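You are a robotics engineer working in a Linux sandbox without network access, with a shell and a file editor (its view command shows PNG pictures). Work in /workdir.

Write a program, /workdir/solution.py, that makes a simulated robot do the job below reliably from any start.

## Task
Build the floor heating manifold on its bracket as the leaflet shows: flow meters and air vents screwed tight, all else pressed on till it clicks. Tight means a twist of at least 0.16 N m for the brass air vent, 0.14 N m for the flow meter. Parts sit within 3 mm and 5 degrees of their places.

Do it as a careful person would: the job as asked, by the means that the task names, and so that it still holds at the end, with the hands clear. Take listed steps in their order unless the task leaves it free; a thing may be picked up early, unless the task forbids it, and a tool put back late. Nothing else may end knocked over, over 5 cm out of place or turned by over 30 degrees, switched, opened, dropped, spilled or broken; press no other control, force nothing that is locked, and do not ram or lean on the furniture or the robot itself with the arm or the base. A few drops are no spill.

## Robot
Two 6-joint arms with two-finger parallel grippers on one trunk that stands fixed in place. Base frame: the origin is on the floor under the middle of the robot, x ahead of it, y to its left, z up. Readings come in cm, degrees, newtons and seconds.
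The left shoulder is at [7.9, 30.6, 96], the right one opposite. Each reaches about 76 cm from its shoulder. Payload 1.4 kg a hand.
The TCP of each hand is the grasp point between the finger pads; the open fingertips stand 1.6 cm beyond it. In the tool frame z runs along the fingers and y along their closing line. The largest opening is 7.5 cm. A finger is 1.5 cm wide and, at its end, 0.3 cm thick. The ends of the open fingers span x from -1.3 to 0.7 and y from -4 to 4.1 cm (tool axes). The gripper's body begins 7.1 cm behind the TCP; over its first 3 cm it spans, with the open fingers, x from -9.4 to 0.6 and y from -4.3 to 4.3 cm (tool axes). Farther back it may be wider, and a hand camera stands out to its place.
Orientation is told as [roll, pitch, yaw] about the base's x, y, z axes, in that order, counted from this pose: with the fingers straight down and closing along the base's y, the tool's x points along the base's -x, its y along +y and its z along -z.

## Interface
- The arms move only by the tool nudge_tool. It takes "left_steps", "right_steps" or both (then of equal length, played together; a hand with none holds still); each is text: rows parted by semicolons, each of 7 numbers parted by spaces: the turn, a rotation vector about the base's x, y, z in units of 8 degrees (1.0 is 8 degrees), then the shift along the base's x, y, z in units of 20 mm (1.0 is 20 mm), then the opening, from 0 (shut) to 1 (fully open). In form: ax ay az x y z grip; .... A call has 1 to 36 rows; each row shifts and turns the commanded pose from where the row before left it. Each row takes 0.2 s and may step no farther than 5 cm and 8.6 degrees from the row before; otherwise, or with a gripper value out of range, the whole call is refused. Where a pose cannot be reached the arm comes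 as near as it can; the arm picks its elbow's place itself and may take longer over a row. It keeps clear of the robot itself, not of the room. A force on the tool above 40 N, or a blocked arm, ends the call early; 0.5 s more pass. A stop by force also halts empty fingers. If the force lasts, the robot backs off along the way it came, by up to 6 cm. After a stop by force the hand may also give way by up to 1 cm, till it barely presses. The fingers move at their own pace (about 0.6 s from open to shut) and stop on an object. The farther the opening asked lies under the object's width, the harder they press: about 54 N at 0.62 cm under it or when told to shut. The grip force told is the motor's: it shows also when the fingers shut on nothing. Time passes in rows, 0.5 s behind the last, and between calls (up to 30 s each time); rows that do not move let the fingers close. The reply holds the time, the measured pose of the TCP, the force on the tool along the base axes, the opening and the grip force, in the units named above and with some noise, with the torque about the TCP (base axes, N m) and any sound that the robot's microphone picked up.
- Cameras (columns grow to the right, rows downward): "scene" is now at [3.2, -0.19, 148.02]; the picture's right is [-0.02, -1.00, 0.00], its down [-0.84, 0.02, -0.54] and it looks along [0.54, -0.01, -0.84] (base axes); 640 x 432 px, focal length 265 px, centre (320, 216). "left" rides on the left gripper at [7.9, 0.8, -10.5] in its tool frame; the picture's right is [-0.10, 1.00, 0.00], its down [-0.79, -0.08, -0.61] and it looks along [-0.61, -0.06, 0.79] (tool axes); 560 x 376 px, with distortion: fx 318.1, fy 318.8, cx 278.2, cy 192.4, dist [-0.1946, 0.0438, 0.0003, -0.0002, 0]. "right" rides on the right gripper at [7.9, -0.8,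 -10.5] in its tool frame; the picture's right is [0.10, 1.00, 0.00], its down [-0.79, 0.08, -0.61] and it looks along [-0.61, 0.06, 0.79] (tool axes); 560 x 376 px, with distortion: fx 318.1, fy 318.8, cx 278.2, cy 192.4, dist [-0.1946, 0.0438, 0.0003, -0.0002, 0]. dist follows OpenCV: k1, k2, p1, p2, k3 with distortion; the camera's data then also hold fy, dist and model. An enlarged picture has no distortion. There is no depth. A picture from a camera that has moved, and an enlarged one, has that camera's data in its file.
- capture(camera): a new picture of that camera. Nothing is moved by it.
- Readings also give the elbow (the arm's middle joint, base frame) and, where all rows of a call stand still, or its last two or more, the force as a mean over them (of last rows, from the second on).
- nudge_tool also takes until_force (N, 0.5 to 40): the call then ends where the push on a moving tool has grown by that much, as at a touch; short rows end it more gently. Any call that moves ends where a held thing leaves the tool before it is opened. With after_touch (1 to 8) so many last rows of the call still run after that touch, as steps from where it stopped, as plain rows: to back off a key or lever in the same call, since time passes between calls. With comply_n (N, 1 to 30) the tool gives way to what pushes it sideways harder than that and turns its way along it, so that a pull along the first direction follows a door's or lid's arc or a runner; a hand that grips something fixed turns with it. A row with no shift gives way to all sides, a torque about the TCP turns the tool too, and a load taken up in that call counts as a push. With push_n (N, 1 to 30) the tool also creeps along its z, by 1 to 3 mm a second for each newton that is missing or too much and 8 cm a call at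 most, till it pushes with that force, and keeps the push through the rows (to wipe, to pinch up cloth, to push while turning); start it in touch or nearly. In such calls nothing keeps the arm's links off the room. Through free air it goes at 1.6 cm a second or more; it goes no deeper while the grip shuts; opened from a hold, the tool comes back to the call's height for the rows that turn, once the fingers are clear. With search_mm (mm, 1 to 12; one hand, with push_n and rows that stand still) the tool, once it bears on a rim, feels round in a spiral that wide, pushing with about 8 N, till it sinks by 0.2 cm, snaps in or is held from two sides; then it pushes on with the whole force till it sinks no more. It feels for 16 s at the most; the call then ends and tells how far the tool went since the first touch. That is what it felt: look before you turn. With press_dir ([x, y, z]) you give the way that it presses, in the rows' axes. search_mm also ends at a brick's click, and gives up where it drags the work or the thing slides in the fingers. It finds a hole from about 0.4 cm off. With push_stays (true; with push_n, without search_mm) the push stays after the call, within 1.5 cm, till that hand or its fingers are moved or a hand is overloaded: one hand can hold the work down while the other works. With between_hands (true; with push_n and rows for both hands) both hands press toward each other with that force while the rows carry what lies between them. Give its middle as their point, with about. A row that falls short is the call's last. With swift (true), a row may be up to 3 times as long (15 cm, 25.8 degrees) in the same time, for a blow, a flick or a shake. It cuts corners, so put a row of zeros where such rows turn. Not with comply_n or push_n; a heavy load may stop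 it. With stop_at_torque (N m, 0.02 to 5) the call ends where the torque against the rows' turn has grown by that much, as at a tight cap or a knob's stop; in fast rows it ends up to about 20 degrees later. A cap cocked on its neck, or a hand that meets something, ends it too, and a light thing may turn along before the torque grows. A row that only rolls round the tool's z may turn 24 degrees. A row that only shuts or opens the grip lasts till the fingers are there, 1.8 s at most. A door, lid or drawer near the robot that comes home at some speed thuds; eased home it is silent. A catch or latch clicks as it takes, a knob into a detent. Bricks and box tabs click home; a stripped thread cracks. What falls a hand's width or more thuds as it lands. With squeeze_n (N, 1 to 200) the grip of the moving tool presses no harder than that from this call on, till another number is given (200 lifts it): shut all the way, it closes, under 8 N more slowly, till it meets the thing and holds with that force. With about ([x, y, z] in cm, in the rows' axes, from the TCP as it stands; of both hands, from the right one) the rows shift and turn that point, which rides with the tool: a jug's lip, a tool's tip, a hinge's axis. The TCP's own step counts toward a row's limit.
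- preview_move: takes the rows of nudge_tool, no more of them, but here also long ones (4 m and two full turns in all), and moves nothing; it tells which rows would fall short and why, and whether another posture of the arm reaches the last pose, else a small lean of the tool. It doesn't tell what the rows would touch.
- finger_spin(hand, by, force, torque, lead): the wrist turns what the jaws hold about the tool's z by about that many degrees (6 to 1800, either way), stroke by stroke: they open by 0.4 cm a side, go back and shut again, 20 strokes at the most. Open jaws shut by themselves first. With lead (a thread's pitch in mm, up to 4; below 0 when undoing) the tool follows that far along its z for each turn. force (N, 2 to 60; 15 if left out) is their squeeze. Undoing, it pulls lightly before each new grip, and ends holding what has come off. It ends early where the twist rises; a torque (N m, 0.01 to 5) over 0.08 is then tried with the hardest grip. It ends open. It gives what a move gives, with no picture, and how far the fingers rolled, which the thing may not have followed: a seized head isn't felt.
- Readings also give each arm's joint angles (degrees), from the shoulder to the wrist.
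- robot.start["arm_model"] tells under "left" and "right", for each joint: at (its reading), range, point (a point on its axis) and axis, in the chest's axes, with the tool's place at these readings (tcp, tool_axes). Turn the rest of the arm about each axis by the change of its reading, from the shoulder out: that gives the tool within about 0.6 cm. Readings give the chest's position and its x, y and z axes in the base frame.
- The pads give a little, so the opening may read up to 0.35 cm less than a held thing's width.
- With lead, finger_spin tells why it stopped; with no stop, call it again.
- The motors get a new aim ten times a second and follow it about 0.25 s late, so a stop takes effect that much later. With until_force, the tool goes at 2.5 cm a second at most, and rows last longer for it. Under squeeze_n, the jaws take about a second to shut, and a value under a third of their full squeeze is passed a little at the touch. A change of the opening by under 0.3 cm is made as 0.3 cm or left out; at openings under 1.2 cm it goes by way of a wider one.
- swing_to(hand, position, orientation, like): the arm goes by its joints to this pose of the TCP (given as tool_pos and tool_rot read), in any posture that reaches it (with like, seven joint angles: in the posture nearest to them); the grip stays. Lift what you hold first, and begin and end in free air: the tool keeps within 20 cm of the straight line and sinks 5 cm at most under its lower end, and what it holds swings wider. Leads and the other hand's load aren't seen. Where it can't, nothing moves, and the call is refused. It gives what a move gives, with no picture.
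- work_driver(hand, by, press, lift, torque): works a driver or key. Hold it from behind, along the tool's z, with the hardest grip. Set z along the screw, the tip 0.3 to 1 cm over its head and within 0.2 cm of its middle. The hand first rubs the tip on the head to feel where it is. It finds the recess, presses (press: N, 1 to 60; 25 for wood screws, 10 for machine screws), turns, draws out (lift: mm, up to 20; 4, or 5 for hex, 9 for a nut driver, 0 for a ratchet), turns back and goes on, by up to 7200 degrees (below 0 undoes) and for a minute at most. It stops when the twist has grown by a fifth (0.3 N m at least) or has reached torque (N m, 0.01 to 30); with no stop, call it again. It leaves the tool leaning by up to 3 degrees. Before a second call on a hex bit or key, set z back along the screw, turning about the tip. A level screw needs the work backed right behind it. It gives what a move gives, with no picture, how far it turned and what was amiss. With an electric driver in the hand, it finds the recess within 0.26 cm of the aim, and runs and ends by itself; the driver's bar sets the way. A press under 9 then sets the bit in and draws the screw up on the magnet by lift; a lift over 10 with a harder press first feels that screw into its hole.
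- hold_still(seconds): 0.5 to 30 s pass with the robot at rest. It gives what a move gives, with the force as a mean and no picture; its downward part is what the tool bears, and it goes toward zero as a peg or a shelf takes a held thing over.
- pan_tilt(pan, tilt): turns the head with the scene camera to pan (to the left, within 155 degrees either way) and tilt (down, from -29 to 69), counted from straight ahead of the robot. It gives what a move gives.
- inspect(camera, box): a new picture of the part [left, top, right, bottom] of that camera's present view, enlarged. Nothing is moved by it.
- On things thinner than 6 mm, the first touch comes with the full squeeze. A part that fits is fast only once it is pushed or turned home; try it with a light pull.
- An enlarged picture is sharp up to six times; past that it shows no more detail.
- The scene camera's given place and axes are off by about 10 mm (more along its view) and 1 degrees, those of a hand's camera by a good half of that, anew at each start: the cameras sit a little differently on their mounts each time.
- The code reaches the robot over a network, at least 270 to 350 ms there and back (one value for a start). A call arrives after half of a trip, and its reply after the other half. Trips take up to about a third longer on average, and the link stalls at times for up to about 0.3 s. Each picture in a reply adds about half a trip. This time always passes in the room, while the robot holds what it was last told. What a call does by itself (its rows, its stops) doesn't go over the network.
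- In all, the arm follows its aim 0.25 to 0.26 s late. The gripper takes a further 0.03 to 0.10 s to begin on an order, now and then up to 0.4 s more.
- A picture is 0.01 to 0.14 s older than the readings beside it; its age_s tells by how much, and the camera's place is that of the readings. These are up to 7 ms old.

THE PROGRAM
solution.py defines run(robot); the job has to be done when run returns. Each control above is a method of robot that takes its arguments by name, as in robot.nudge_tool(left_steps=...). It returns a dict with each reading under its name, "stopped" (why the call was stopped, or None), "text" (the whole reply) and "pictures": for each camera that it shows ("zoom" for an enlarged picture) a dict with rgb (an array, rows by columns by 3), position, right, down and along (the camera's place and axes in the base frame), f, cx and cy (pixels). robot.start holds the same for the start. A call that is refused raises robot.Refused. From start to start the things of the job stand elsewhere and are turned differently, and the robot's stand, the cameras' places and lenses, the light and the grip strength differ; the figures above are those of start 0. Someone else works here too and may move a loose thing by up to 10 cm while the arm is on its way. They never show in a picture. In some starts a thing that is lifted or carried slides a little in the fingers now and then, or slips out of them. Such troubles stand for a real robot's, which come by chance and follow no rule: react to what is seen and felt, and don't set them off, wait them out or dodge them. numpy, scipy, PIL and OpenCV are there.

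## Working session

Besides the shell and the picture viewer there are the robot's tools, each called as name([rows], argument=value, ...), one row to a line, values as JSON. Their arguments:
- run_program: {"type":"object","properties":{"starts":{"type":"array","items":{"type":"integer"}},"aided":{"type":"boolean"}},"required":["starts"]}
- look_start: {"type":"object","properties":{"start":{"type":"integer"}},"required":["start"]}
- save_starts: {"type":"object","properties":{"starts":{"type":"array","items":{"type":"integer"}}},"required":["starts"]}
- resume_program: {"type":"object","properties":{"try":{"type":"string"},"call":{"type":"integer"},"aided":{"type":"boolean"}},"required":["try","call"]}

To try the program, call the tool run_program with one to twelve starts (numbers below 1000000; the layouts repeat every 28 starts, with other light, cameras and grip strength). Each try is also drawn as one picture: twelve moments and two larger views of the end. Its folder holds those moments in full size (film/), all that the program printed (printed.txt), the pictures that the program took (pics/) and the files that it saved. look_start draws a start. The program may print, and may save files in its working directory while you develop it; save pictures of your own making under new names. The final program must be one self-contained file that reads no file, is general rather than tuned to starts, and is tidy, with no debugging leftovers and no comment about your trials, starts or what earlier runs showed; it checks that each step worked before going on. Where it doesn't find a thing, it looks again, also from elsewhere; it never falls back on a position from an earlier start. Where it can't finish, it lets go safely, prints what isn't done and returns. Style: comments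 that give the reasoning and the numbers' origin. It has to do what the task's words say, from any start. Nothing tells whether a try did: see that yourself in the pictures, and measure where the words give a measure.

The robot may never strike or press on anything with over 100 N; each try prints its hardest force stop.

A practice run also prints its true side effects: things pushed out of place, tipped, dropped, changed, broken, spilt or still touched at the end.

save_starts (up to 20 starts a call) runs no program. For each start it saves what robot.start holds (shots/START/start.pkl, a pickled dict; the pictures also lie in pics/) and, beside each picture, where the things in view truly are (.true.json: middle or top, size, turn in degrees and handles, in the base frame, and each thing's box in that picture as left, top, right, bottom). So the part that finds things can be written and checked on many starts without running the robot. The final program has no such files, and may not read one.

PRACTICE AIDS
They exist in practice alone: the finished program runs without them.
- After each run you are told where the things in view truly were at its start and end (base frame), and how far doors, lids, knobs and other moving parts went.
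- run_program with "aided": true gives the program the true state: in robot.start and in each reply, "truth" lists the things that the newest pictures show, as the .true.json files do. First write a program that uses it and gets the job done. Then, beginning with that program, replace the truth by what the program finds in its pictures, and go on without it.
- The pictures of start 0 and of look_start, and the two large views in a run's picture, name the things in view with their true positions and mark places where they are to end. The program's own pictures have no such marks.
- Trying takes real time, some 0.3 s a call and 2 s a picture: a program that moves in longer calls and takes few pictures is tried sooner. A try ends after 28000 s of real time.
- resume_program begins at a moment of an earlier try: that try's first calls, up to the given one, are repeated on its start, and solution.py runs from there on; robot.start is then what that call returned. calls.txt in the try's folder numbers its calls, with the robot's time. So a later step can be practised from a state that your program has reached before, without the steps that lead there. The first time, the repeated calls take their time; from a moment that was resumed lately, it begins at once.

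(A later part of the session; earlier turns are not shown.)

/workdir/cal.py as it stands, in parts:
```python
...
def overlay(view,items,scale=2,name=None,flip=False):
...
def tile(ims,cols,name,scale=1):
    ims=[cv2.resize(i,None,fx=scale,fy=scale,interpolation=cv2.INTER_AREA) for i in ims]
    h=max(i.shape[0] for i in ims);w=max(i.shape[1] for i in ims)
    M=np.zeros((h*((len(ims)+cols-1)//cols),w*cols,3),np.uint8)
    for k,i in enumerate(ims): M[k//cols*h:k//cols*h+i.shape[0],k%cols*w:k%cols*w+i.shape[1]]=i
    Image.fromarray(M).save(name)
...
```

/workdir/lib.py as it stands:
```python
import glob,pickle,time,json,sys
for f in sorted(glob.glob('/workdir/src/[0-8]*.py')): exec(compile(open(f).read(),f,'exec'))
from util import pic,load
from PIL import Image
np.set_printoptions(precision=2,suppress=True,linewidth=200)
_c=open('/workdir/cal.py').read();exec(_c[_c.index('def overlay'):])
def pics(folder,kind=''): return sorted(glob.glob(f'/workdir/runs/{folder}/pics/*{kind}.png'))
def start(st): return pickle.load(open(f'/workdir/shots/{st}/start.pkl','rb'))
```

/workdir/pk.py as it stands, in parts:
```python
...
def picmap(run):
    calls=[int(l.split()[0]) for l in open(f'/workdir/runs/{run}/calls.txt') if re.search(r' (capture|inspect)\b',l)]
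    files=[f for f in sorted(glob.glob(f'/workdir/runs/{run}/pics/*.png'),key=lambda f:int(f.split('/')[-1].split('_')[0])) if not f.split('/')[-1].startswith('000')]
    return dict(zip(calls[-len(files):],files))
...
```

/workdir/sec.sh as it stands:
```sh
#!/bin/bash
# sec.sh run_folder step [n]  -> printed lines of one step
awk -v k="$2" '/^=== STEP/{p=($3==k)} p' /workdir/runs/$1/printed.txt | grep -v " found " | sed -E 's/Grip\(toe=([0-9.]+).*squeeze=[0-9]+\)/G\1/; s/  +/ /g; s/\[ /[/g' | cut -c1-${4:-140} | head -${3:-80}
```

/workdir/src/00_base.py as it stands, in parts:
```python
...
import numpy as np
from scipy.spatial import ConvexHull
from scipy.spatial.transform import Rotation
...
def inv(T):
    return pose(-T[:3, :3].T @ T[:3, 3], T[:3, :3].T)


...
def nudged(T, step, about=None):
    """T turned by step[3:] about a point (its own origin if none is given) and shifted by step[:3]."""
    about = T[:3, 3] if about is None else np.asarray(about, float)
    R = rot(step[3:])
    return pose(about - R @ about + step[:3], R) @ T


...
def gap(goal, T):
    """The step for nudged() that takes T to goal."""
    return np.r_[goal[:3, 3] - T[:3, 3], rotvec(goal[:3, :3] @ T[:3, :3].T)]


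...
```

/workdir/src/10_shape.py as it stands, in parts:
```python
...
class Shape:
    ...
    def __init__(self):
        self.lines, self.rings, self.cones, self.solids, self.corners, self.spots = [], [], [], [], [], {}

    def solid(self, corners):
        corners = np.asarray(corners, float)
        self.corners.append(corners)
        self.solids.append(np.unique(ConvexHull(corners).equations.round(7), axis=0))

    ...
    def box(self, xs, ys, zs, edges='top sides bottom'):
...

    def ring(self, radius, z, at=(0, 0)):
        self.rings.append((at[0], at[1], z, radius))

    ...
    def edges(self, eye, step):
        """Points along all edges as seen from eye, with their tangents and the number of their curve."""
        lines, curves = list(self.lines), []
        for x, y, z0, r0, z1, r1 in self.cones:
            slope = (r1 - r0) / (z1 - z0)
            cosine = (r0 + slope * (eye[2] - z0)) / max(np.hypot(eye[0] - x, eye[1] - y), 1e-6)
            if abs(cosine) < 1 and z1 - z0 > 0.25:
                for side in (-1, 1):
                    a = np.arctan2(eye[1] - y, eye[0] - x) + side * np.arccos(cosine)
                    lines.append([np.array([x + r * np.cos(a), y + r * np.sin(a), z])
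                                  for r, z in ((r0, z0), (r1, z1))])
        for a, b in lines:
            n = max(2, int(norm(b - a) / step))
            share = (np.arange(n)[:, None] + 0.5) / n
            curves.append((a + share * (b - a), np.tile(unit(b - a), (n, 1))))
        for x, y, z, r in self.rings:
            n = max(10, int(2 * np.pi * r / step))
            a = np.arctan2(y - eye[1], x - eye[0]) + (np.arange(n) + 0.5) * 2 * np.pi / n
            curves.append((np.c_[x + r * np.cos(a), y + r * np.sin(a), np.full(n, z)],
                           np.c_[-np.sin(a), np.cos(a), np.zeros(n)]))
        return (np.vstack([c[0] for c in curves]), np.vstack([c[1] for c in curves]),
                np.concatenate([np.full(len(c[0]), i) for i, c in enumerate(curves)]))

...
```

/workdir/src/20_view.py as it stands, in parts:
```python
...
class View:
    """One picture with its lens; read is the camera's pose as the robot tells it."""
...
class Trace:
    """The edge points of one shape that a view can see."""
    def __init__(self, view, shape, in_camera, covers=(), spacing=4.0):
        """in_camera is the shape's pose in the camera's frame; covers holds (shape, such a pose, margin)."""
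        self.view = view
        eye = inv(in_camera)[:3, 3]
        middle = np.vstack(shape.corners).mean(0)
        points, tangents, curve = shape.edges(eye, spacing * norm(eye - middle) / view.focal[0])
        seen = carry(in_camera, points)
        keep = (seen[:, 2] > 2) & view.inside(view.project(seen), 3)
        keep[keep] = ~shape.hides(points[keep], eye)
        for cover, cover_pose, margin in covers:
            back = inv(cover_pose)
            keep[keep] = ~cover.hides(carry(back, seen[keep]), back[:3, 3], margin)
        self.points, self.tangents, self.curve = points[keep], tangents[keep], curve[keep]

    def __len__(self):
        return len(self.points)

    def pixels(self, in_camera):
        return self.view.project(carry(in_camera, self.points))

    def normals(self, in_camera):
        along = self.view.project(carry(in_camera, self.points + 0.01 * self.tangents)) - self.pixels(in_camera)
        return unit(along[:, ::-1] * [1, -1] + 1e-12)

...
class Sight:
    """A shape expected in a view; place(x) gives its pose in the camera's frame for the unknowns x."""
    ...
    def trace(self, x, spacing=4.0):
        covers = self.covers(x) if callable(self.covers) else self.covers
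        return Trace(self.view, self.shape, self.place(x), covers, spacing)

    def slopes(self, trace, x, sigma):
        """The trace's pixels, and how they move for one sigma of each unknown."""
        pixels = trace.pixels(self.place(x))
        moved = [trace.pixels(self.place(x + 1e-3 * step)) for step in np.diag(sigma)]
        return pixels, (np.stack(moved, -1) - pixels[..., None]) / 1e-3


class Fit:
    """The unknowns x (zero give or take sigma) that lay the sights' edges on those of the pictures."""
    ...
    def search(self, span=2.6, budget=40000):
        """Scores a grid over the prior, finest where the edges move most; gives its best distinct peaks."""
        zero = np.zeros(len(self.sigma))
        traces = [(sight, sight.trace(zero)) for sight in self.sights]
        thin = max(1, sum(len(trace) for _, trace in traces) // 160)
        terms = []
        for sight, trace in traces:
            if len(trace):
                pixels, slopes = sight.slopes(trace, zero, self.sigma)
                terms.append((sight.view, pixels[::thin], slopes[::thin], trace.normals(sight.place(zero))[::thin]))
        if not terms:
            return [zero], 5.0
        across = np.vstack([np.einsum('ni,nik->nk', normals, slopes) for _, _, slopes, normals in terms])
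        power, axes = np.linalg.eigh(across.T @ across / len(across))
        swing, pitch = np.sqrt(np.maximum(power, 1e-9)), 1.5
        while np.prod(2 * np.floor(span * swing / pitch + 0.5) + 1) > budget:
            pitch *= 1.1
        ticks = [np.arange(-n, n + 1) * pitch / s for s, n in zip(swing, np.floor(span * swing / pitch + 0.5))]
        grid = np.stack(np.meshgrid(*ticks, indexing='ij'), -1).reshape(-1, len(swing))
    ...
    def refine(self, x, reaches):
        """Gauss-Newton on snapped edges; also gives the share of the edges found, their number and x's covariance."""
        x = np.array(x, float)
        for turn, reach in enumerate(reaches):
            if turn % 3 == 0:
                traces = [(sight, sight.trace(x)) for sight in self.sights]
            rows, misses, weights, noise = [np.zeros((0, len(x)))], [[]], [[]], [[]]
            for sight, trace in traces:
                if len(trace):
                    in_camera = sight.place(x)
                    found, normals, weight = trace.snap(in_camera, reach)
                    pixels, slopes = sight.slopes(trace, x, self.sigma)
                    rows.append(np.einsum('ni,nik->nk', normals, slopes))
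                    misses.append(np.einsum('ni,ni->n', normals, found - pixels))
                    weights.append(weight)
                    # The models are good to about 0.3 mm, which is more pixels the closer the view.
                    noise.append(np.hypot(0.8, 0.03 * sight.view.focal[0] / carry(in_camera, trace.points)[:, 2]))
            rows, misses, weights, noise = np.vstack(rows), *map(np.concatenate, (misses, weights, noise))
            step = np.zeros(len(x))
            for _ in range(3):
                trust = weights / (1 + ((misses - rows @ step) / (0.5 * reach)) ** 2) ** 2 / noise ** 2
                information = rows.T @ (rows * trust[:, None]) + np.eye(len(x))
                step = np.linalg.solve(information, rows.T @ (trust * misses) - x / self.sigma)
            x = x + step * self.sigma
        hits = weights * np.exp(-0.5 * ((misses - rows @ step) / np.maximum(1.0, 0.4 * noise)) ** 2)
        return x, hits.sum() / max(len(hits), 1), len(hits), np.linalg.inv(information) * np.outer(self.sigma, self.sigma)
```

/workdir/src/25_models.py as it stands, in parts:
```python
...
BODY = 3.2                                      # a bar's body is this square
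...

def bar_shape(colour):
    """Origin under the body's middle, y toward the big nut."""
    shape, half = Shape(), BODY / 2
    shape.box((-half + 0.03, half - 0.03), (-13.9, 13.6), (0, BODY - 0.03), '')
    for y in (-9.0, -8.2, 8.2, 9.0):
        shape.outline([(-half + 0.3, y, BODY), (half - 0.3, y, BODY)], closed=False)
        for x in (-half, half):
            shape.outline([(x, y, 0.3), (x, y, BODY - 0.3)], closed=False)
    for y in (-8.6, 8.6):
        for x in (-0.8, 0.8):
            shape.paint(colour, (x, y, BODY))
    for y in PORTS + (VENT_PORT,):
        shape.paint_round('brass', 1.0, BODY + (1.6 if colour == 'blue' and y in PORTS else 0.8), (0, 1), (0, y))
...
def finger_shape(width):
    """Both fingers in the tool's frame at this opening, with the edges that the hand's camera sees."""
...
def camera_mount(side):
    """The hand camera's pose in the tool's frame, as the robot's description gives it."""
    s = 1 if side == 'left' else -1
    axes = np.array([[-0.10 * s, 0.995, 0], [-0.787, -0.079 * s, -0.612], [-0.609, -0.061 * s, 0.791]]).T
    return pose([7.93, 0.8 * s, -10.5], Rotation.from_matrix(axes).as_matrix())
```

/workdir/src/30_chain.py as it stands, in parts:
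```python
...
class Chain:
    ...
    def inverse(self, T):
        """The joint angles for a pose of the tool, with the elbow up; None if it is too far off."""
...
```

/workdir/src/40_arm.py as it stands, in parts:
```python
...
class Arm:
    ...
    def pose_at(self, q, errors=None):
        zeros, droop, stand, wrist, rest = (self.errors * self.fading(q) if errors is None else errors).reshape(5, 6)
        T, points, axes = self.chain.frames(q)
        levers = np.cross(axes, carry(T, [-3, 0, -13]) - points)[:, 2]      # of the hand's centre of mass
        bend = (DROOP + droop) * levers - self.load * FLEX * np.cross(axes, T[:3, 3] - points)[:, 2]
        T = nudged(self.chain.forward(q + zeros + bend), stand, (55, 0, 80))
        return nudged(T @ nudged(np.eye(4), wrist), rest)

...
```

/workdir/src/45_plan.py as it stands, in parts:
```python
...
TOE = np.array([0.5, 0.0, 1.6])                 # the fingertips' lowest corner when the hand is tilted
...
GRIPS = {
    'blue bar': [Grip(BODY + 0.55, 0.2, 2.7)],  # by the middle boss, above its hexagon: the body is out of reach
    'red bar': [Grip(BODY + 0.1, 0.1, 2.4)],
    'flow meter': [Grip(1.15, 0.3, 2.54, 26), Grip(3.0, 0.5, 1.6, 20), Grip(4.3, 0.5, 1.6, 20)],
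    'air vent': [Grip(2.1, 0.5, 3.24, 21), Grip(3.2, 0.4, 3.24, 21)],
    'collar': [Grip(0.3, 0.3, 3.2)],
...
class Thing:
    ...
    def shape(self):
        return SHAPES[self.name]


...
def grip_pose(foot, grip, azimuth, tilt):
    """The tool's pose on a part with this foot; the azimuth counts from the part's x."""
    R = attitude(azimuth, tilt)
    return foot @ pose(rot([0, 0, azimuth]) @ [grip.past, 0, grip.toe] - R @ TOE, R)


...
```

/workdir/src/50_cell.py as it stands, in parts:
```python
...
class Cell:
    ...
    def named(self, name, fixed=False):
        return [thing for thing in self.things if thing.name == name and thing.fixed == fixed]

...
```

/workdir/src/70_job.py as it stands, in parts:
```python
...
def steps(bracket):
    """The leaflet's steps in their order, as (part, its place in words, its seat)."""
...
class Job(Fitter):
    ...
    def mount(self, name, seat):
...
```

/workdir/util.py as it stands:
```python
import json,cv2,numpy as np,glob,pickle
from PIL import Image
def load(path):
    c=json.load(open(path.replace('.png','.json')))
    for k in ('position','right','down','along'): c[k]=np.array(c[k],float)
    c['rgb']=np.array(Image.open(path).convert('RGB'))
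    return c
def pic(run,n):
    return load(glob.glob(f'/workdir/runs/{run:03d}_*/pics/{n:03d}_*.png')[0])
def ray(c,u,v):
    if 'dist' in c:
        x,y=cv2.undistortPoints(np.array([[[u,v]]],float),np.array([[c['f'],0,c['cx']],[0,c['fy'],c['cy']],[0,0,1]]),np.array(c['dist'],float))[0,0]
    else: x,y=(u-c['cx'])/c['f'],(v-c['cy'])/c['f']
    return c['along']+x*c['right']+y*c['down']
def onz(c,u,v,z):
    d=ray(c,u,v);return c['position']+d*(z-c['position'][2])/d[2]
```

View /workdir/tmp/m.png

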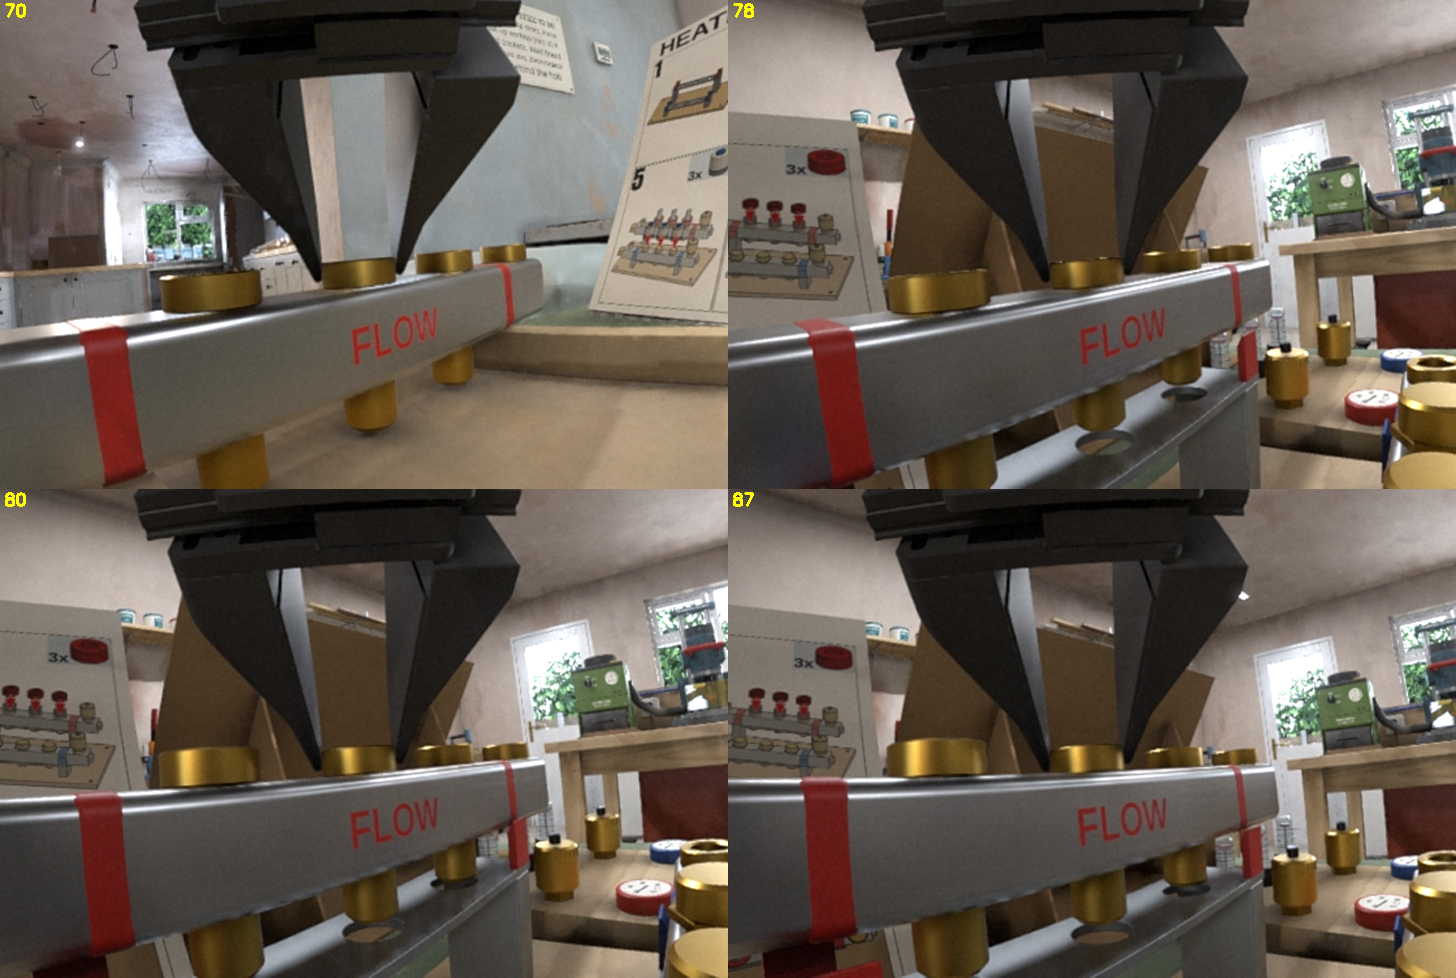

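```bash
cd /workdir && cat >> lib.py <<'E'
from pk import picmap
def ck(run,tag):
    import types
    m=types.ModuleType('devns');m.__dict__.update(globals())
    class Proxy: pass
    m.Proxy=Proxy;sys.modules['devns']=m
    return pickle.load(open(f'/workdir/runs/{run}/ck_{tag}.pkl','rb'))
def shot(run,call): return View(load(picmap(run)[call]))
def draw(view,items,scale=2,flip=True):
    """items: (shape, in_camera, covers, colour)"""
    return overlay(view,[(Trace(view,s,T,cv).pixels(T),col) for s,T,cv,col in items],scale,flip=flip)
E
cat > t11.py <<'E'
from lib import *
run='024_start0';c=ck(run,'0');L=c.arms['left'];bar=c.named('red bar')[0];blue=c.named('blue bar',True)[0]
seat=c.steps[1][2];g=GRIPS['red bar'][0]
print('mount',gap(L.mount,camera_mount('left')))
ims=[]
for call in (70,78):
    v=shot(run,call);q=L.chain.inverse(v.read@inv(L.told_mount))
    hold=inv(grip_pose(np.eye(4),g,-45,55));cov=[(finger_shape(2.55),inv(L.mount),.1)]
    for sig in ([.2,.05,.2,1,2,1],[.4,.3,.4,2,2,2]):
        f=Fit([Sight(v,bar.shape,lambda x:inv(L.mount)@nudged(hold,x,TOE),cov)],sig);print(call,f.support,f.x,np.sqrt(np.diag(f.cov)))
    H=inv(L.mount)@nudged(hold,f.x,TOE);items=[(bar.shape,H,cov,(0,255,0)),(finger_shape(2.55),inv(L.mount),[],(0,255,255))]
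    if call==78:
        L.load=5.5;T=L.pose_at(q);cv=cov+[(bar.shape,H,.1)]
        f=Fit([Sight(v,t.shape,lambda x,t=t:inv(nudged(T,x)@L.mount)@t.pose,cv) for t in (c.bracket,blue)],[.3,.3,.3,1,1,1]);T=nudged(T,f.x);print(f.support,f.x,np.sqrt(np.diag(f.cov)))
        items+=[(t.shape,inv(T@L.mount)@t.pose,cv,(255,0,255)) for t in (c.bracket,blue)]
        print('off',gap(T@L.mount@H,seat))
    ims.append(draw(v,items,2.4))
tile(ims[1:],1,'tmp/m.png')
E
python t11.py; for s in 2 3; do for k in 0 1; do ./sec.sh 024_start$s $k 60 | grep -E "plan|width|gauge|held" | head -9 | grep -vE "held 0.[0-9]+ [0-9]+ \[-?0.0? " | cut -c1-120; done; done
```

```text
mount [ 0.36 -0.35 -0.31 -0.4   0.12  0.17]
70 0.6731880049935163 [ 0.12 -0.02 -0.01  0.94 -0.32  0.82] [0.01 0.01 0.02 0.16 0.13 0.12]
70 0.6645933245103683 [ 0.08 -0.04 -0.02  0.85 -0.05  1.  ] [0.02 0.01 0.03 0.17 0.15 0.12]
78 0.6700108381064569 [0.02 0.01 0.07 1.41 0.48 0.83] [0.02 0.01 0.02 0.15 0.14 0.12]
78 0.5282419224435345 [ 0.76  0.07  0.7   2.72  1.11 -0.29] [0.02 0.01 0.03 0.21 0.16 0.15]
0.6888391084792667 [ 0.01 -0.05  0.11 -0.19 -0.41 -0.23] [0.02 0.02 0.01 0.05 0.06 0.08]
off [ 0.49 -0.34  1.43 -0.69  1.49 -2.58]
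[20 47] plan 0.5 left blue bar [47.29 23.42] G3.75 45 -37.5 -37.5 -82.5
[26 59] width 2.61
[27 59] held 0.72 435 [0.14 0.01 -0.05 0.21 -0.23 0.44]
[32 72] held 0.72 481 [0.02 -0.02 -0.03 -0.16 0.14 -0.34]
[38 79] gauge [0.03 -0.13 1.38 0.36 -0.63 -0.22] by joints [0. -0.07 1.33] [-0.27 0.44 -4.62]
[49 95] plan 0.21 left red bar [47.72 31.43] G3.3000000000000003 50 -45.0 -45.0 -45.0
[55 108] width 2.56
[56 108] held 0.62 529 [0.08 0. 0.01 -0.74 -0.08 -0.34]
[63 125] held 0.6 601 [0.02 -0.07 -0.16 -0.92 -0.76 0.08]
[66 128] held 0.6 598 [0.02 -0.02 -0.05 -0.51 -0.24 0.24]
[69 132] held 0.6 599 [0.11 0.01 -0.12 -0.48 0.09 -0.51]
[76 141] held 0.59 625 [0.04 -0. 0.02 -0.22 3.27 -0.1 ]
[81 148] held 0.66 585 [-0.12 0.08 0.35 1.08 -0.73 -0.72]
[22 52] plan 0.5 left blue bar [54.07 15.72] G3.75 45 -52.5 -52.5 -105.0
[28 65] width 2.61
[29 65] held 0.68 379 [0.15 0. -0.13 -0.12 -0.55 0.88]
[35 82] held 0.7 413 [0.01 -0.01 -0.01 0.02 0.04 -0.21]
[58 113] plan 0.24 left red bar [53.7 23.71] G3.3000000000000003 45 -45.0 -45.0 -60.0
[65 130] width 2.55
[66 130] held 0.57 555 [0.2 -0.06 -0.12 -0.06 -0.03 0.61]
[72 145] held 0.61 602 [-0.07 -0.04 -0.07 -0.53 -1.78 1.03]
[75 149] held 0.59 602 [-0.01 0.01 0.01 -0.01 0.08 0. ]
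[77 151] held 0.59 601 [0.01 0. -0.01 0.03 0.05 -0.04]
[79 154] held 0.58 572 [0.04 -0. -0.06 -0.57 0.09 -0.08]
[79 154] gauge [-0.06 -0.02 1.59 0.02 -0.05 0.5 ] by joints [-0.11 -0.01 1.56] [-0.69 0.21 -5.96]
[81 157] held 0.59 600 [-0.02 -0. 0.03 0.25 0.4 -0.19]
```

View /workdir/tmp/m.png

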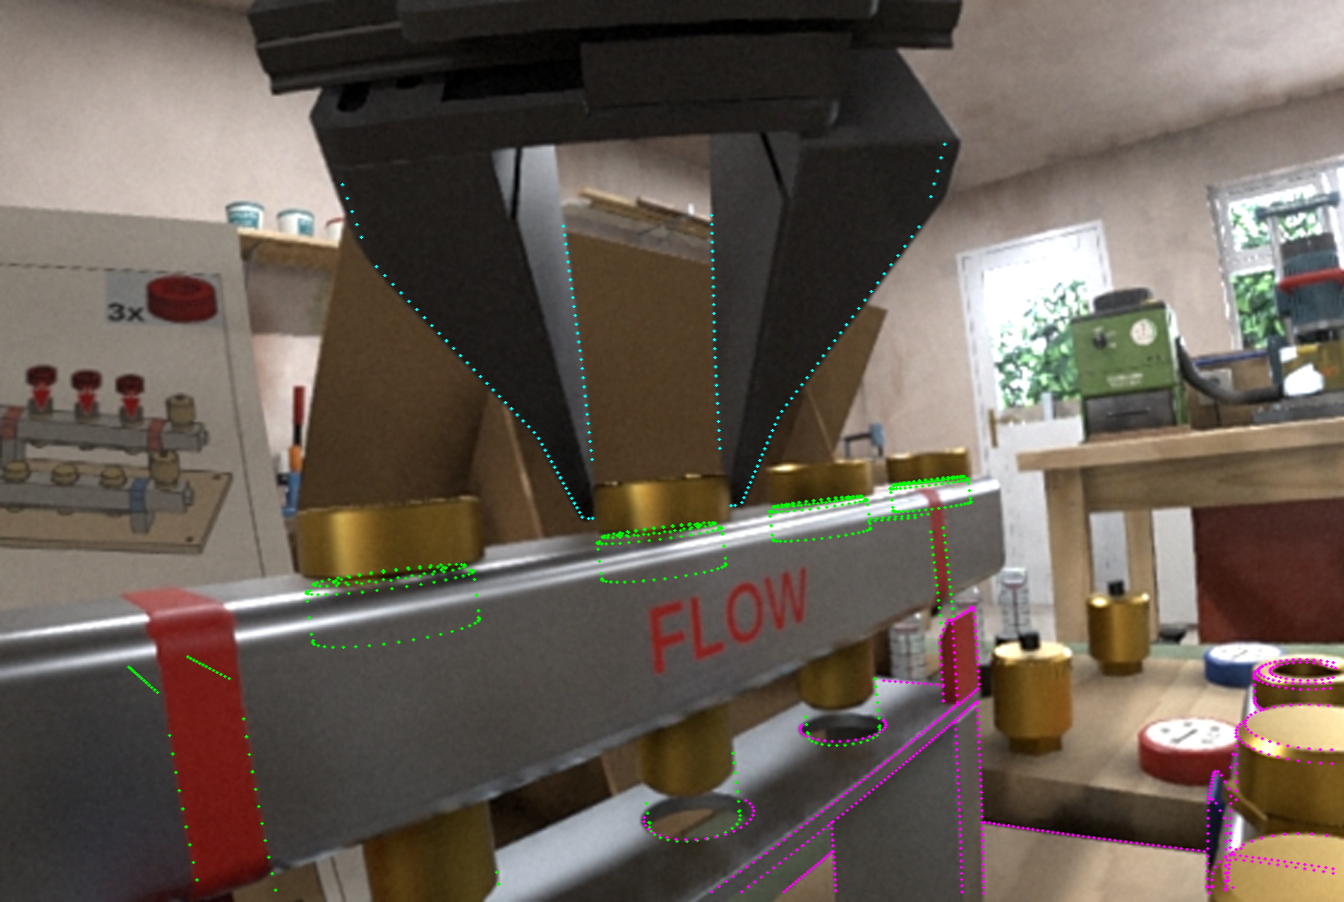

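```bash
cd /workdir && f() { ./sec.sh $1 $2 400 | grep -vE "^\[[0-9 ]+\] (held|hand) " | head -${3:-40} | cut -c1-150; }; f 024_start2 2 40; f 024_start2 3 32; f 024_start2 5 50 | tail -32
```

```text
=== STEP 2 flow meter left socket [60.92 4.27 85.67]
[97 172] plan 0.55 right flow meter [65.34 -33.3 ] G4.3 60 37.5 60.0 -7.5
[100 187] thing flow meter 0.77 119 [0.03 0.04 0.13 0.15 -0.02 0. -0.09 -0.12 -0. ]
[102 190] thing flow meter 0.77 154 [-0.03 -0.06 0. 0.13 0.06 -0. 0.02 0.05 -0. ]
[104 194] width 1.51
[109 205] off [0.17 0.27 -0.31 3.45 -0.78 -0.34]
[113 211] off [-0.08 -0.1 -0.01 -0.38 0.42 -0.05]
[115 214] gauge [-0.01 -0.08 0.51 -0.32 -0.08 -0.7 ] by joints [-0.01 0.01 0.43] [3.73 1.26 1.84]
[121 224] inspect flow meter 0.68 135 [0.02 -0.04 -0.02 0.09 0.03 -0. ]
[121 224] stroke right G1.15 60 60.0 -7.5
[129 238] width 2.5
[134 248] width 2.5
[139 259] width 2.49
[144 270] width 2.49
[149 280] width 2.49
[154 290] width 2.5
[159 301] width 2.49
[164 311] width 2.48
[169 322] width 2.48
[174 333] width 2.48
[179 343] width 2.48
[184 354] width 2.48
[189 364] width 2.48
[194 375] width 2.46
[199 385] width 2.48
[204 396] width 2.48
[209 406] width 2.5
[214 417] width 2.5
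[219 427] width 2.5
[221 431] twists [0.07 0.1 0.11 0.12 0.13 0.13 0.11 0.13 0.12 0.06 0.12 0.11 0.12 0.1 0.09 0.35 0.25 0.29 0.29]
[226 438] inspect flow meter 0.68 130 [0. 0.03 0.05 0.03 0.17 0. ]
 TRUTH flow meter [62.5, 4.0, 89.0] yaw -94.0 tilt 0 z [85.8, 92.2];
=== DONE 2 t 438
CHECKPOINT 2 226
=== STEP 3 flow meter middle socket [60.91 -1.23 85.67]
[226 438] plan 0.63 right flow meter [65.46 -27.31] G4.3 55 -7.5 60.0 -15.0
[228 447] thing flow meter 0.78 119 [0.02 0.05 0.06 0.1 -0.09 0.01 -0.15 -0.46 -0. ]
[230 450] thing flow meter 0.83 166 [0. -0.01 -0. 0.09 -0.08 -0. -0.01 0.03 -0. ]
[232 454] width 1.52
[238 466] off [-0.11 -0.23 -0.09 -0.33 0.9 -0.19]
[240 468] off [0.02 -0.13 -0.14 -0.14 -0.07 0.01]
[242 471] gauge [0.18 0.29 0.87 1.08 -0.94 -0.4 ] by joints [0.18 0.34 0.57] [0.18 -0.38 2.69]
[245 474] off [-0.06 -0.16 0.02 -0.9 0.24 -0.08]
[247 476] off [-0.07 0.07 0.01 -0.01 0.2 -0.3 ]
[249 479] gauge [0.04 0.34 0.87 1.18 -0.75 0.03] by joints [0.11 0.26 0.62] [-0.33 -0.88 3.44]
[251 482] off [0.12 0.06 0.09 -0.4 0.14 -0.05]
[253 484] gauge [-0.13 -0.08 0.79 1.12 -0.07 0.07] by joints [-0.13 0.02 0.69] [1.58 -0.23 2.51]
[255 486] off [0.05 0.09 0.09 -0.26 -0.33 0.4 ]
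[257 489] gauge [-0.08 -0.05 0.84 0.92 0.84 -0.28] by joints [-0.1 0.11 0.61] [-0.97 -1.84 6.32]
[259 492] off [-0.01 -0.18 -0.05 -1.32 0.33 -0.03]
[261 494] off [-0.04 -0.07 -0.02 -0.31 -0.07 0.04]
[263 497] gauge [0.09 0.29 0.87 1.07 -0.78 0.03] by joints [0.08 0.27 0.58] [-0.86 -0.72 3.33]
[268 503] off [-0.02 0.12 0.13 -0.4 0.36 0.15]
[270 506] gauge [-0.14 -0.05 0.77 1.54 -0.08 -0.31] by joints [-0.13 0.06 0.71] [1.47 -1.06 3.59]
flow meter, middle socket: the flow meter does not go in
[277 516] plan 0.63 right flow meter [65.59 -21.33] G4.3 55 22.5 60.0 -15.0
[279 530] thing flow meter 0.81 121 [0.02 0.02 0.06 0.08 -0.02 0. -0.12 -0.21 0. ]
[281 532] thing flow meter 0.79 167 [0.02 -0.01 0.03 0.09 -0.04 -0. -0.04 0.03 -0. ]
[283 537] width 1.51
[291 553] off [1.56 -0.28 0.91 -2.15 -3.49 -0.67]
[296 562] off [1.38 -0.16 0.66 -0.51 -2.83 -0.51]
[301 570] off [1.25 -0.08 0.71 0.18 -4.62 -0.25]
[306 578] off [1.13 -0.08 0.6 1.04 -5.59 -0.67]
[308 582] gauge [0.83 -0.14 1.27 -0.02 -1.84 -0.72] by joints [0.83 -0.14 1.27] [11.08 -9.13 14.86]
[313 589] off [0.75 -0.14 0.46 1.03 -2.39 -0.56]
 [315] SAID ['stopped in row 4 (right hand): the arm was blocked; the commanded pose is now the measured one']
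[347 763] width 3.23
[354 775] off [-0.05 0.14 -0.07 -0.19 0.37 0.05]
[356 778] gauge [-0. 0.24 0.76 0.72 -0.28 0.58] by joints [-0.07 0.3 0.69] [0.6 -0.14 0.46]
[359 781] off [0.13 -0.1 -0.01 -0.34 0. -0.41]
[361 783] off [0.11 -0.13 0.05 -0.29 -0.1 -0.28]
[363 786] off [-0. -0.09 -0.07 -0.25 0.08 -0.2 ]
[365 789] gauge [0.07 -0.03 0.61 0.78 -0.53 0.09] by joints [0.08 0.07 0.49] [-0.72 -2.18 5.52]
[371 799] inspect air vent 0.14 137 [-0.05 -0.07 -0.07 0.11 -0.1 0. ]
air vent, red bar: the air vent is not in its place
[375 805] plan 1.09 right air vent [59.52 -21.18] G2.1 45 52.5 52.5 -30.0
[377 817] thing air vent 0.68 139 [0.01 0.01 0.04 0.02 -0.11 0. -0.06 -0.15 0. ]
[379 820] thing air vent 0.76 189 [-0.02 -0.03 0.07 0.07 -0.05 0. 0.04 0.09 0. ]
[382 826] width 3.21
[388 835] off [0.1 -0.02 -0.03 -0.37 -0.35 0.03]
[390 838] gauge [0.12 0.14 0.54 1.9 -0.91 -0.01] by joints [0.01 0.14 0.34] [-0.94 -1.13 4.81]
[396 849] inspect air vent 0.73 137 [-0.12 0.03 0.02 -0.21 -0.33 0. ]
[396 849] stroke right G3.2 65 75.0 -45.0
[405 867] width 3.23
[410 880] width 3.25
[415 894] width 3.23
[420 907] width 3.23
[425 920] width 3.23
[430 933] width 3.23
[435 947] width 3.23
[440 960] width 3.25
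[445 973] width 3.23
[450 987] width 3.22
[452 992] twists [0.11 0.13 0.09 0.11 0.12 0.1 0.09 0.1 0.4 0.37]
[457 999] inspect air vent 0.75 141 [-0.09 0.03 -0. 0.17 -0.06 0. ]
 TRUTH air vent [62.6, -13.3, 88.7] yaw -92.0 tilt 0 z [85.8, 91.6];
=== DONE 5 t 999
CHECKPOINT 5 457
```

```bash
cd /workdir && f() { ./sec.sh $1 $2 400 | grep -vE "^\[[0-9 ]+\] (held|hand|thing|width) " | head -${3:-40} | cut -c1-150; }; f 024_start3 7 22; f 024_start3 10 22; f 024_start2 10 20;  f 024_start3 13 30; f 024_start2 14 24
```

```text
=== STEP 7 collar left meter [58.66 -1.61 86.67]
[445 998] plan 1.01 right collar [40.82 -16.44] G0.3 45 -37.5 22.5 -7.5
[460 1052] off [0.1 0.05 0.05 -0.36 0.18 0.16]
[463 1056] off [-0.01 -0.02 -0.08 -0.55 0.13 0.12]
[465 1059] gauge [0.03 0.06 3.45 0.45 -1.05 0.59] by joints [-0.01 -0.01 3.42] [2.9 1.86 0.26]
[467 1065] push 0 [0.01 0.02 0.1 ] [-1.3 -1.17 3.54] 
[468 1066] push 5 [-0.01 -0.04 -0.1 ] [-2.93 -1.78 12.66] 
[469 1068] push 10 [-0.09 -0.14 -0.3 ] [-3.54 -1.36 16.46] 
[470 1069] push 15 [-0.32 -0.26 -0.55] [-2.48 -1.29 19.72] 
 [471] SAID ['heard: snap']
[471 1071] push 20 [-0.61 -0.33 -0.98] [-1.41 -1.36 23.19] heard: snap
[476 1078] inspect collar 0.74 82 [-0.02 0. 0.23 0.19 -0.4 0. ]
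 TRUTH collar [57.5, -1.0, 87.9] yaw -7.0 tilt 0 z [87.0, 88.8];
=== DONE 7 t 1078
CHECKPOINT 7 476
=== STEP 10 valve head left boss [48.66 -1.63 81.7 ]
[563 1214] plan 0.73 right valve head [37.81 -39.67] G3.0 50 22.5 22.5 -37.5
[574 1268] off [-0.14 0.01 0.15 0.8 -2.27 -0.04]
[576 1271] off [-0.03 0.03 0.1 0.63 0.1 0.14]
[578 1274] gauge [-0.07 -0.02 1.24 0.27 1.05 0.07] by joints [-0.09 0. 1.08] [-2.82 -1.77 5.14]
[580 1279] push 0 [-0.01 -0.09 0.57] [-9.33 -4.71 16.26] 
[581 1280] push 5 [-0.1 -0.14 0.33] [-9.14 -5.07 19.37] 
[582 1282] push 10 [-0.21 -0.17 0.22] [-9.23 -4.51 22.92] 
[583 1283] push 15 [-0.51 -0.42 -0.38] [-6.41 -2.88 23.98] 
[584 1284] push 20 [-0.77 -0.62 -0.93] [-3.96 -1.74 24.55] 
 [585] SAID ['heard: snap']
[585 1286] push 25 [-0.89 -0.61 -1.13] [-1.13 -0.97 23.09] heard: snap
[590 1294] inspect valve head 0.67 212 [-0.13 0. 0.42 -0.17 -0.19 0. ]
valve head, left boss: the valve head sits 0.4 cm off its place
[594 1299] plan 0.73 right valve head [40.13 -29.71] G3.0 50 22.5 22.5 -37.5
[608 1344] off [2.08 -1.89 1.02 -3.61 -4.84 -3.18]
 [611] SAID ['stopped in row 7 (right hand): the arm was blocked; the commanded pose is now the measured one']
valve head, left boss: right arm stopped in row 7 (right hand): the arm was blocked; the commanded pose is now the measured one
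[618 1362] plan 0.55 right valve head [36.84 -22.8 ] G3.0 45 22.5 45.0 -37.5
[632 1404] off [0.74 0.73 1.72 -10.04 9.75 0.27]
 [636] SAID ['stopped in row 8 (right hand): the arm was blocked; the commanded pose is now the measured one']
valve head, left boss: right arm stopped in row 8 (right hand): the arm was blocked; the commanded pose is now the measured one
=== STEP 10 valve head left boss [50.92 4.28 81.7 ]
[633 1310] plan 0.8 right valve head [43.74 -29.13] G3.0 50 22.5 45.0 -22.5
[646 1392] off [-0.11 0.02 0. -1.48 1.22 0.16]
[648 1394] off [-0.03 0.07 -0.01 -0.1 0.36 0.18]
[650 1397] gauge [-0.03 -0.03 1.18 0.1 0.25 -0.01] by joints [-0.06 -0.08 0.95] [-1.57 -1.65 4.32]
[652 1401] push 0 [-0.22 0.15 0.47] [-6.99 -6.13 12.92] 
[653 1402] push 5 [-0.28 0.05 0.21] [-7.13 -5.99 15.87] 
[654 1404] push 10 [-0.3 -0.08 -0.07] [-6.83 -5.17 20.1 ] 
 [655] SAID ['heard: snap']
[655 1405] push 15 [-0.52 -0.19 -0.59] [-5.58 -4.34 22.55] heard: snap
[660 1412] inspect valve head 0.68 221 [-0.11 -0.1 0.37 1.35 0.11 0. ]
valve head, left boss: the valve head sits 0.4 cm off its place
[664 1418] plan 0.8 right valve head [41.29 -37.67] G3.0 50 -45.0 45.0 -22.5
[678 1460] off [2.04 -1.52 0.42 -1.46 -5.14 -3.44]
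 [682] SAID ['stopped in row 7 (right hand): the arm was blocked (hand on something outside); the commanded pose is now the measured one']
valve head, left boss: right arm stopped in row 7 (right hand): the arm was blocked (hand on something outside); the commanded pose is now t
[689 1480] plan 0.8 right valve head [44.04 -22.32] G3.0 50 45.0 45.0 -22.5
[704 1522] off [2.03 -1.43 0.48 -2.57 -4.08 -2.91]
[709 1532] off [1.77 -1.05 0.48 -2.3 -3.36 -2.35]
 [710] SAID ['stopped in row 6 (right hand): the arm was blocked (hand on something outside); the commanded pose is now the measured one']
=== STEP 13 red thermometer red bar [58.65 4.69 85.7 ]
[670 1427] plan 0.71 right red thermometer [48.3 -35.4] G2.25 50 0.0 22.5 0.0
[685 1509] off [-0.1 0.01 0.14 0.18 0.1 -0.11]
[687 1512] gauge [-0.02 0.04 1.55 0.2 -0.36 -0.07] by joints [-0.02 0.04 1.55] [-0.22 0.05 0.73]
[689 1517] push 0 [0.25 -0.06 0.45] [-2.28 -1.33 4.4 ] 
[690 1518] push 5 [0.17 -0.14 0.1 ] [-3.89 -2.31 8.39] 
[691 1520] push 10 [0.02 -0.18 -0.3 ] [-1.96 -1.17 13.68] 
[692 1521] push 15 [-0.12 -0.3 -0.75] [-4.26 -2.34 19.69] 
 [693] SAID ['heard: snap']
[693 1523] push 20 [-0.34 -0.38 -1.43] [-1.78 -1.21 21.3 ] heard: snap
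[698 1529] inspect red thermometer 0.02 154 [0. -0. -0.09 0.01 0.01 -0. ]
red thermometer, red bar: the red thermometer is not in its place
red thermometer, red bar: no hand can bring the red thermometer to its place
red thermometer, red bar: no hand can bring the red thermometer to its place
red thermometer, red bar: no hand can bring the red thermometer to its place
 TRUTH red thermometer [57.5, 5.3, 87.5] yaw -53.0 tilt 0 z [85.8, 89.2];
=== FAILED 13 t 1536
CHECKPOINT 13 711
=== STEP 14 blue thermometer blue bar [50.93 10.58 81.7 ]
[798 1828] plan 0.75 right blue thermometer [52.93 -33.11] G2.25 45 0.0 37.5 0.0
[813 1861] off [0.11 0.25 -0.03 0.35 -0.38 -0.13]
[818 1868] off [0.01 -0.02 -0.15 0.31 0.22 -0.01]
[820 1870] gauge [0.13 0.23 1.46 0.32 -0.32 0.02] by joints [0.13 0.23 1.46] [-0.34 0.31 0.8 ]
[822 1875] push 0 [0.16 0.27 0.51] [-2.68 -2.15 6.83] 
[823 1876] push 5 [0.14 0.13 0.17] [-3.52 -2.54 10.57] 
[824 1878] push 10 [0.1 -0.06 -0.1 ] [-2.64 -1.8 16.16] 
[825 1879] push 15 [-0.02 -0.29 -0.35] [-1.14 -0.38 19.6 ] 
[826 1880] push 20 [-0.21 -0.44 -0.74] [-1.15 0.77 22.81] 
[827 1882] push 25 [-0.38 -0.63 -1.36] [0.98 2.4 23.42] 
[828 1883] push 30 [-0.4 -0.64 -1.58] [-0.87 0.15 27.39] 
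[829 1884] push 35 [-0.37 -0.66 -1.71] [-2.39 0.95 31.67] 
[830 1886] push 40 [-0.37 -0.67 -1.79] [-3.71 -0.7 34.68] 
blue thermometer, blue bar: the blue thermometer does not click
[838 1898] plan 0.17 left blue thermometer [57.4 11.93] G2.25 35 0.0 0.0 -97.5
blue thermometer, blue bar: the blue thermometer is not where it was
[846 1918] plan 0.17 left blue thermometer [57.33 12.3 ] G2.25 35 0.0 0.0 -97.5
blue thermometer, blue bar: the blue thermometer is not where it was
[852 1934] plan 0.22 left blue thermometer [57.38 12.13] G2.25 35 0.0 0.0 -97.5
blue thermometer, blue bar: the blue thermometer is not where it was
 TRUTH blue thermometer [52.5, 10.3, 83.8] yaw -79.0 tilt 1 z [82.2, 85.5];
=== FAILED 14 t 1951
CHECKPOINT 14 858
```

```bash
cd /workdir && python - <<'E'
def sub(path, a, b):
    s=open(path).read(); assert s.count(a)==1, (path,a,s.count(a)); open(path,'w').write(s.replace(a,b))
p='src/10_shape.py'
sub(p,"""        self.lines, self.rings, self.cones, self.solids, self.corners, self.spots = [], [], [], [], [], {}
""","""        self.lines, self.rings, self.cones, self.rods = [], [], [], []
        self.solids, self.corners, self.spots = [], [], {}
""")
sub(p,"""    def ring(self, radius""","""    def beam(self, size, radius, ys):
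        \"\"\"A square beam along y that stands on z = 0, with its long edges rounded.\"\"\"
        inner, section = size / 2 - radius, []
        for quarter, (x, z) in enumerate(((1, 1), (-1, 1), (-1, -1), (1, -1))):
            self.rods.append((x * inner, size / 2 + z * inner, radius, ys))
            section += [(x * inner + radius * np.cos(a), size / 2 + z * inner + radius * np.sin(a))
                        for a in (quarter + np.arange(4) / 3) * np.pi / 2]
        self.solid([(x, y, z) for x, z in section for y in ys])

    def ring(self, radius""")
sub(p,"""        for a, b in lines:
            n =""","""        for (x, z, r, ys), side in product(self.rods, (-1, 1)):
            a = np.arctan2(eye[2] - z, eye[0] - x) + side * np.arccos(r / max(np.hypot(eye[0] - x, eye[2] - z), r))
            lines.append([np.array([x + r * np.cos(a), y, z + r * np.sin(a)]) for y in ys])
        for a, b in lines:
            n =""")
p='src/25_models.py'
sub(p,"def bar_shape(colour):","def bar_shape(colour,RR=0.35):")
sub(p,"""    shape.box((-half + 0.03, half - 0.03), (-13.9, 13.6), (0, BODY - 0.03), '')
""","""    shape.beam(BODY, RR, (-13.9, 13.6))
""")
p='src/20_view.py'
sub(p,"""        self.points, self.tangents, self.curve = points[keep], tangents[keep], curve[keep]
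""","""        self.points, self.tangents, self.curve = points[keep], tangents[keep], curve[keep]
        # Where edges crowd together, as on circles seen from the side, they share one vote.
        pixels = self.pixels(in_camera)
        self.votes = 1 / cKDTree(pixels).query_ball_point(pixels, 0.7 * spacing, return_length=True)
""")
sub(p,"""            rows, misses, weights, noise = [np.zeros((0, len(x)))], [[]], [[]], [[]]
""","""            rows, misses, weights, votes, noise = [np.zeros((0, len(x)))], [[]], [[]], [[]], [[]]
""")
sub(p,"""                    weights.append(weight)
""","""                    weights.append(weight * trace.votes)
                    votes.append(trace.votes)
""")
sub(p,"""            rows, misses, weights, noise = np.vstack(rows), *map(np.concatenate, (misses, weights, noise))""","""            rows, misses, weights, votes, noise = np.vstack(rows), *map(np.concatenate, (misses, weights, votes, noise))""")
sub(p,"hits.sum() / max(len(hits), 1), len(hits),","hits.sum() / max(votes.sum(), 1), len(hits),")
sub(p,"""        thin = max(1, sum(len(trace) for _, trace in traces) // 160)
        terms = []
""","""        thin = max(1, sum(trace.votes.sum() for _, trace in traces) / 160)
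        terms = []
""")
sub(p,"""                terms.append((sight.view, pixels[::thin], slopes[::thin], trace.normals(sight.place(zero))[::thin]))
""","""                some = np.unique(np.cumsum(trace.votes) // thin, return_index=True)[1]
                terms.append((sight.view, pixels[some], slopes[some], trace.normals(sight.place(zero))[some]))
""")
sub('src/00_base.py',"from scipy.spatial import ConvexHull","from scipy.spatial import ConvexHull, cKDTree")
E
cat > t11.py <<'E'
from lib import *
cases=[('024_start0','0',55,-45,'red bar',(70,76,78)),('024_start2','0',50,-45,'red bar',(56,63,66,69)),('024_start3','0',45,-45,'red bar',(66,72,75)),('024_start0','0',45,-52.5,'blue bar',(29,45)),('024_start2','0',45,-37.5,'blue bar',(27,32))]
ims=[]
for run,tag,tilt,az,name,calls in cases:
  c=ck(run,tag);L=c.arms['left'];g=GRIPS[name][0]
  for call in calls:
    v=shot(run,call);hold=inv(grip_pose(np.eye(4),g,az,tilt));cov=[(finger_shape(2.55),inv(L.mount),.1)];out=''
    for RR in (.2,.3,.4,.5):
        sh=bar_shape(name.split()[0],RR)
        f=Fit([Sight(v,sh,lambda x:inv(L.mount)@nudged(hold,x,TOE),cov)],[.3,.1,.3,1.5,2,1.5]);out+=' %.3f'%f.support
        if RR==.3: x=f.x;H=inv(L.mount)@nudged(hold,f.x,TOE);im=draw(v,[(sh,H,cov,(0,255,0))],2.4)
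    print(run,call,out,x)
    if call in(78,63): ims.append(im[300:])
tile(ims,1,'tmp/m.png')
E
python t11.py
```

```text
024_start0 70  0.632 0.637 0.642 0.633 [0.05 0.04 0.15 1.92 0.41 0.59]
024_start0 76  0.707 0.711 0.717 0.708 [ 0.06  0.04  0.16  1.78 -0.11  0.83]
024_start0 78  0.695 0.698 0.710 0.706 [ 0.05  0.04  0.16  1.83 -0.06  0.79]
024_start2 56  0.611 0.615 0.627 0.609 [-0.06  0.07  0.12  0.63  0.48 -0.83]
024_start2 63  0.679 0.691 0.702 0.690 [-0.08  0.07  0.17  0.65 -0.09 -0.61]
024_start2 66  0.671 0.684 0.689 0.678 [-0.06  0.06  0.12  0.49 -0.04 -0.81]
024_start2 69  0.685 0.698 0.706 0.706 [-0.08  0.07  0.16  0.58 -0.59 -0.77]
024_start3 66  0.507 0.590 0.641 0.628 [-0.01  0.02 -0.04  1.15 -0.56  1.18]
024_start3 72  0.569 0.607 0.635 0.654 [-0.06  0.08  0.15  2.21 -0.48  1.2 ]
024_start3 75  0.596 0.658 0.648 0.672 [-0.03  0.1   0.15  2.44 -0.08  0.84]
024_start0 29  0.615 0.676 0.727 0.741 [ 0.03  0.   -0.15  0.78 -0.46  0.43]
024_start0 45  0.620 0.657 0.694 0.742 [ 0.34  0.01  0.21 -2.12 -5.44 -1.08]
024_start2 27  0.594 0.680 0.752 0.747 [-0.02  0.01  0.1   0.59 -0.39  0.25]
024_start2 32  0.667 0.689 0.727 0.774 [ 0.07 -0.01 -0.03 -0.05  0.03 -0.22]
```

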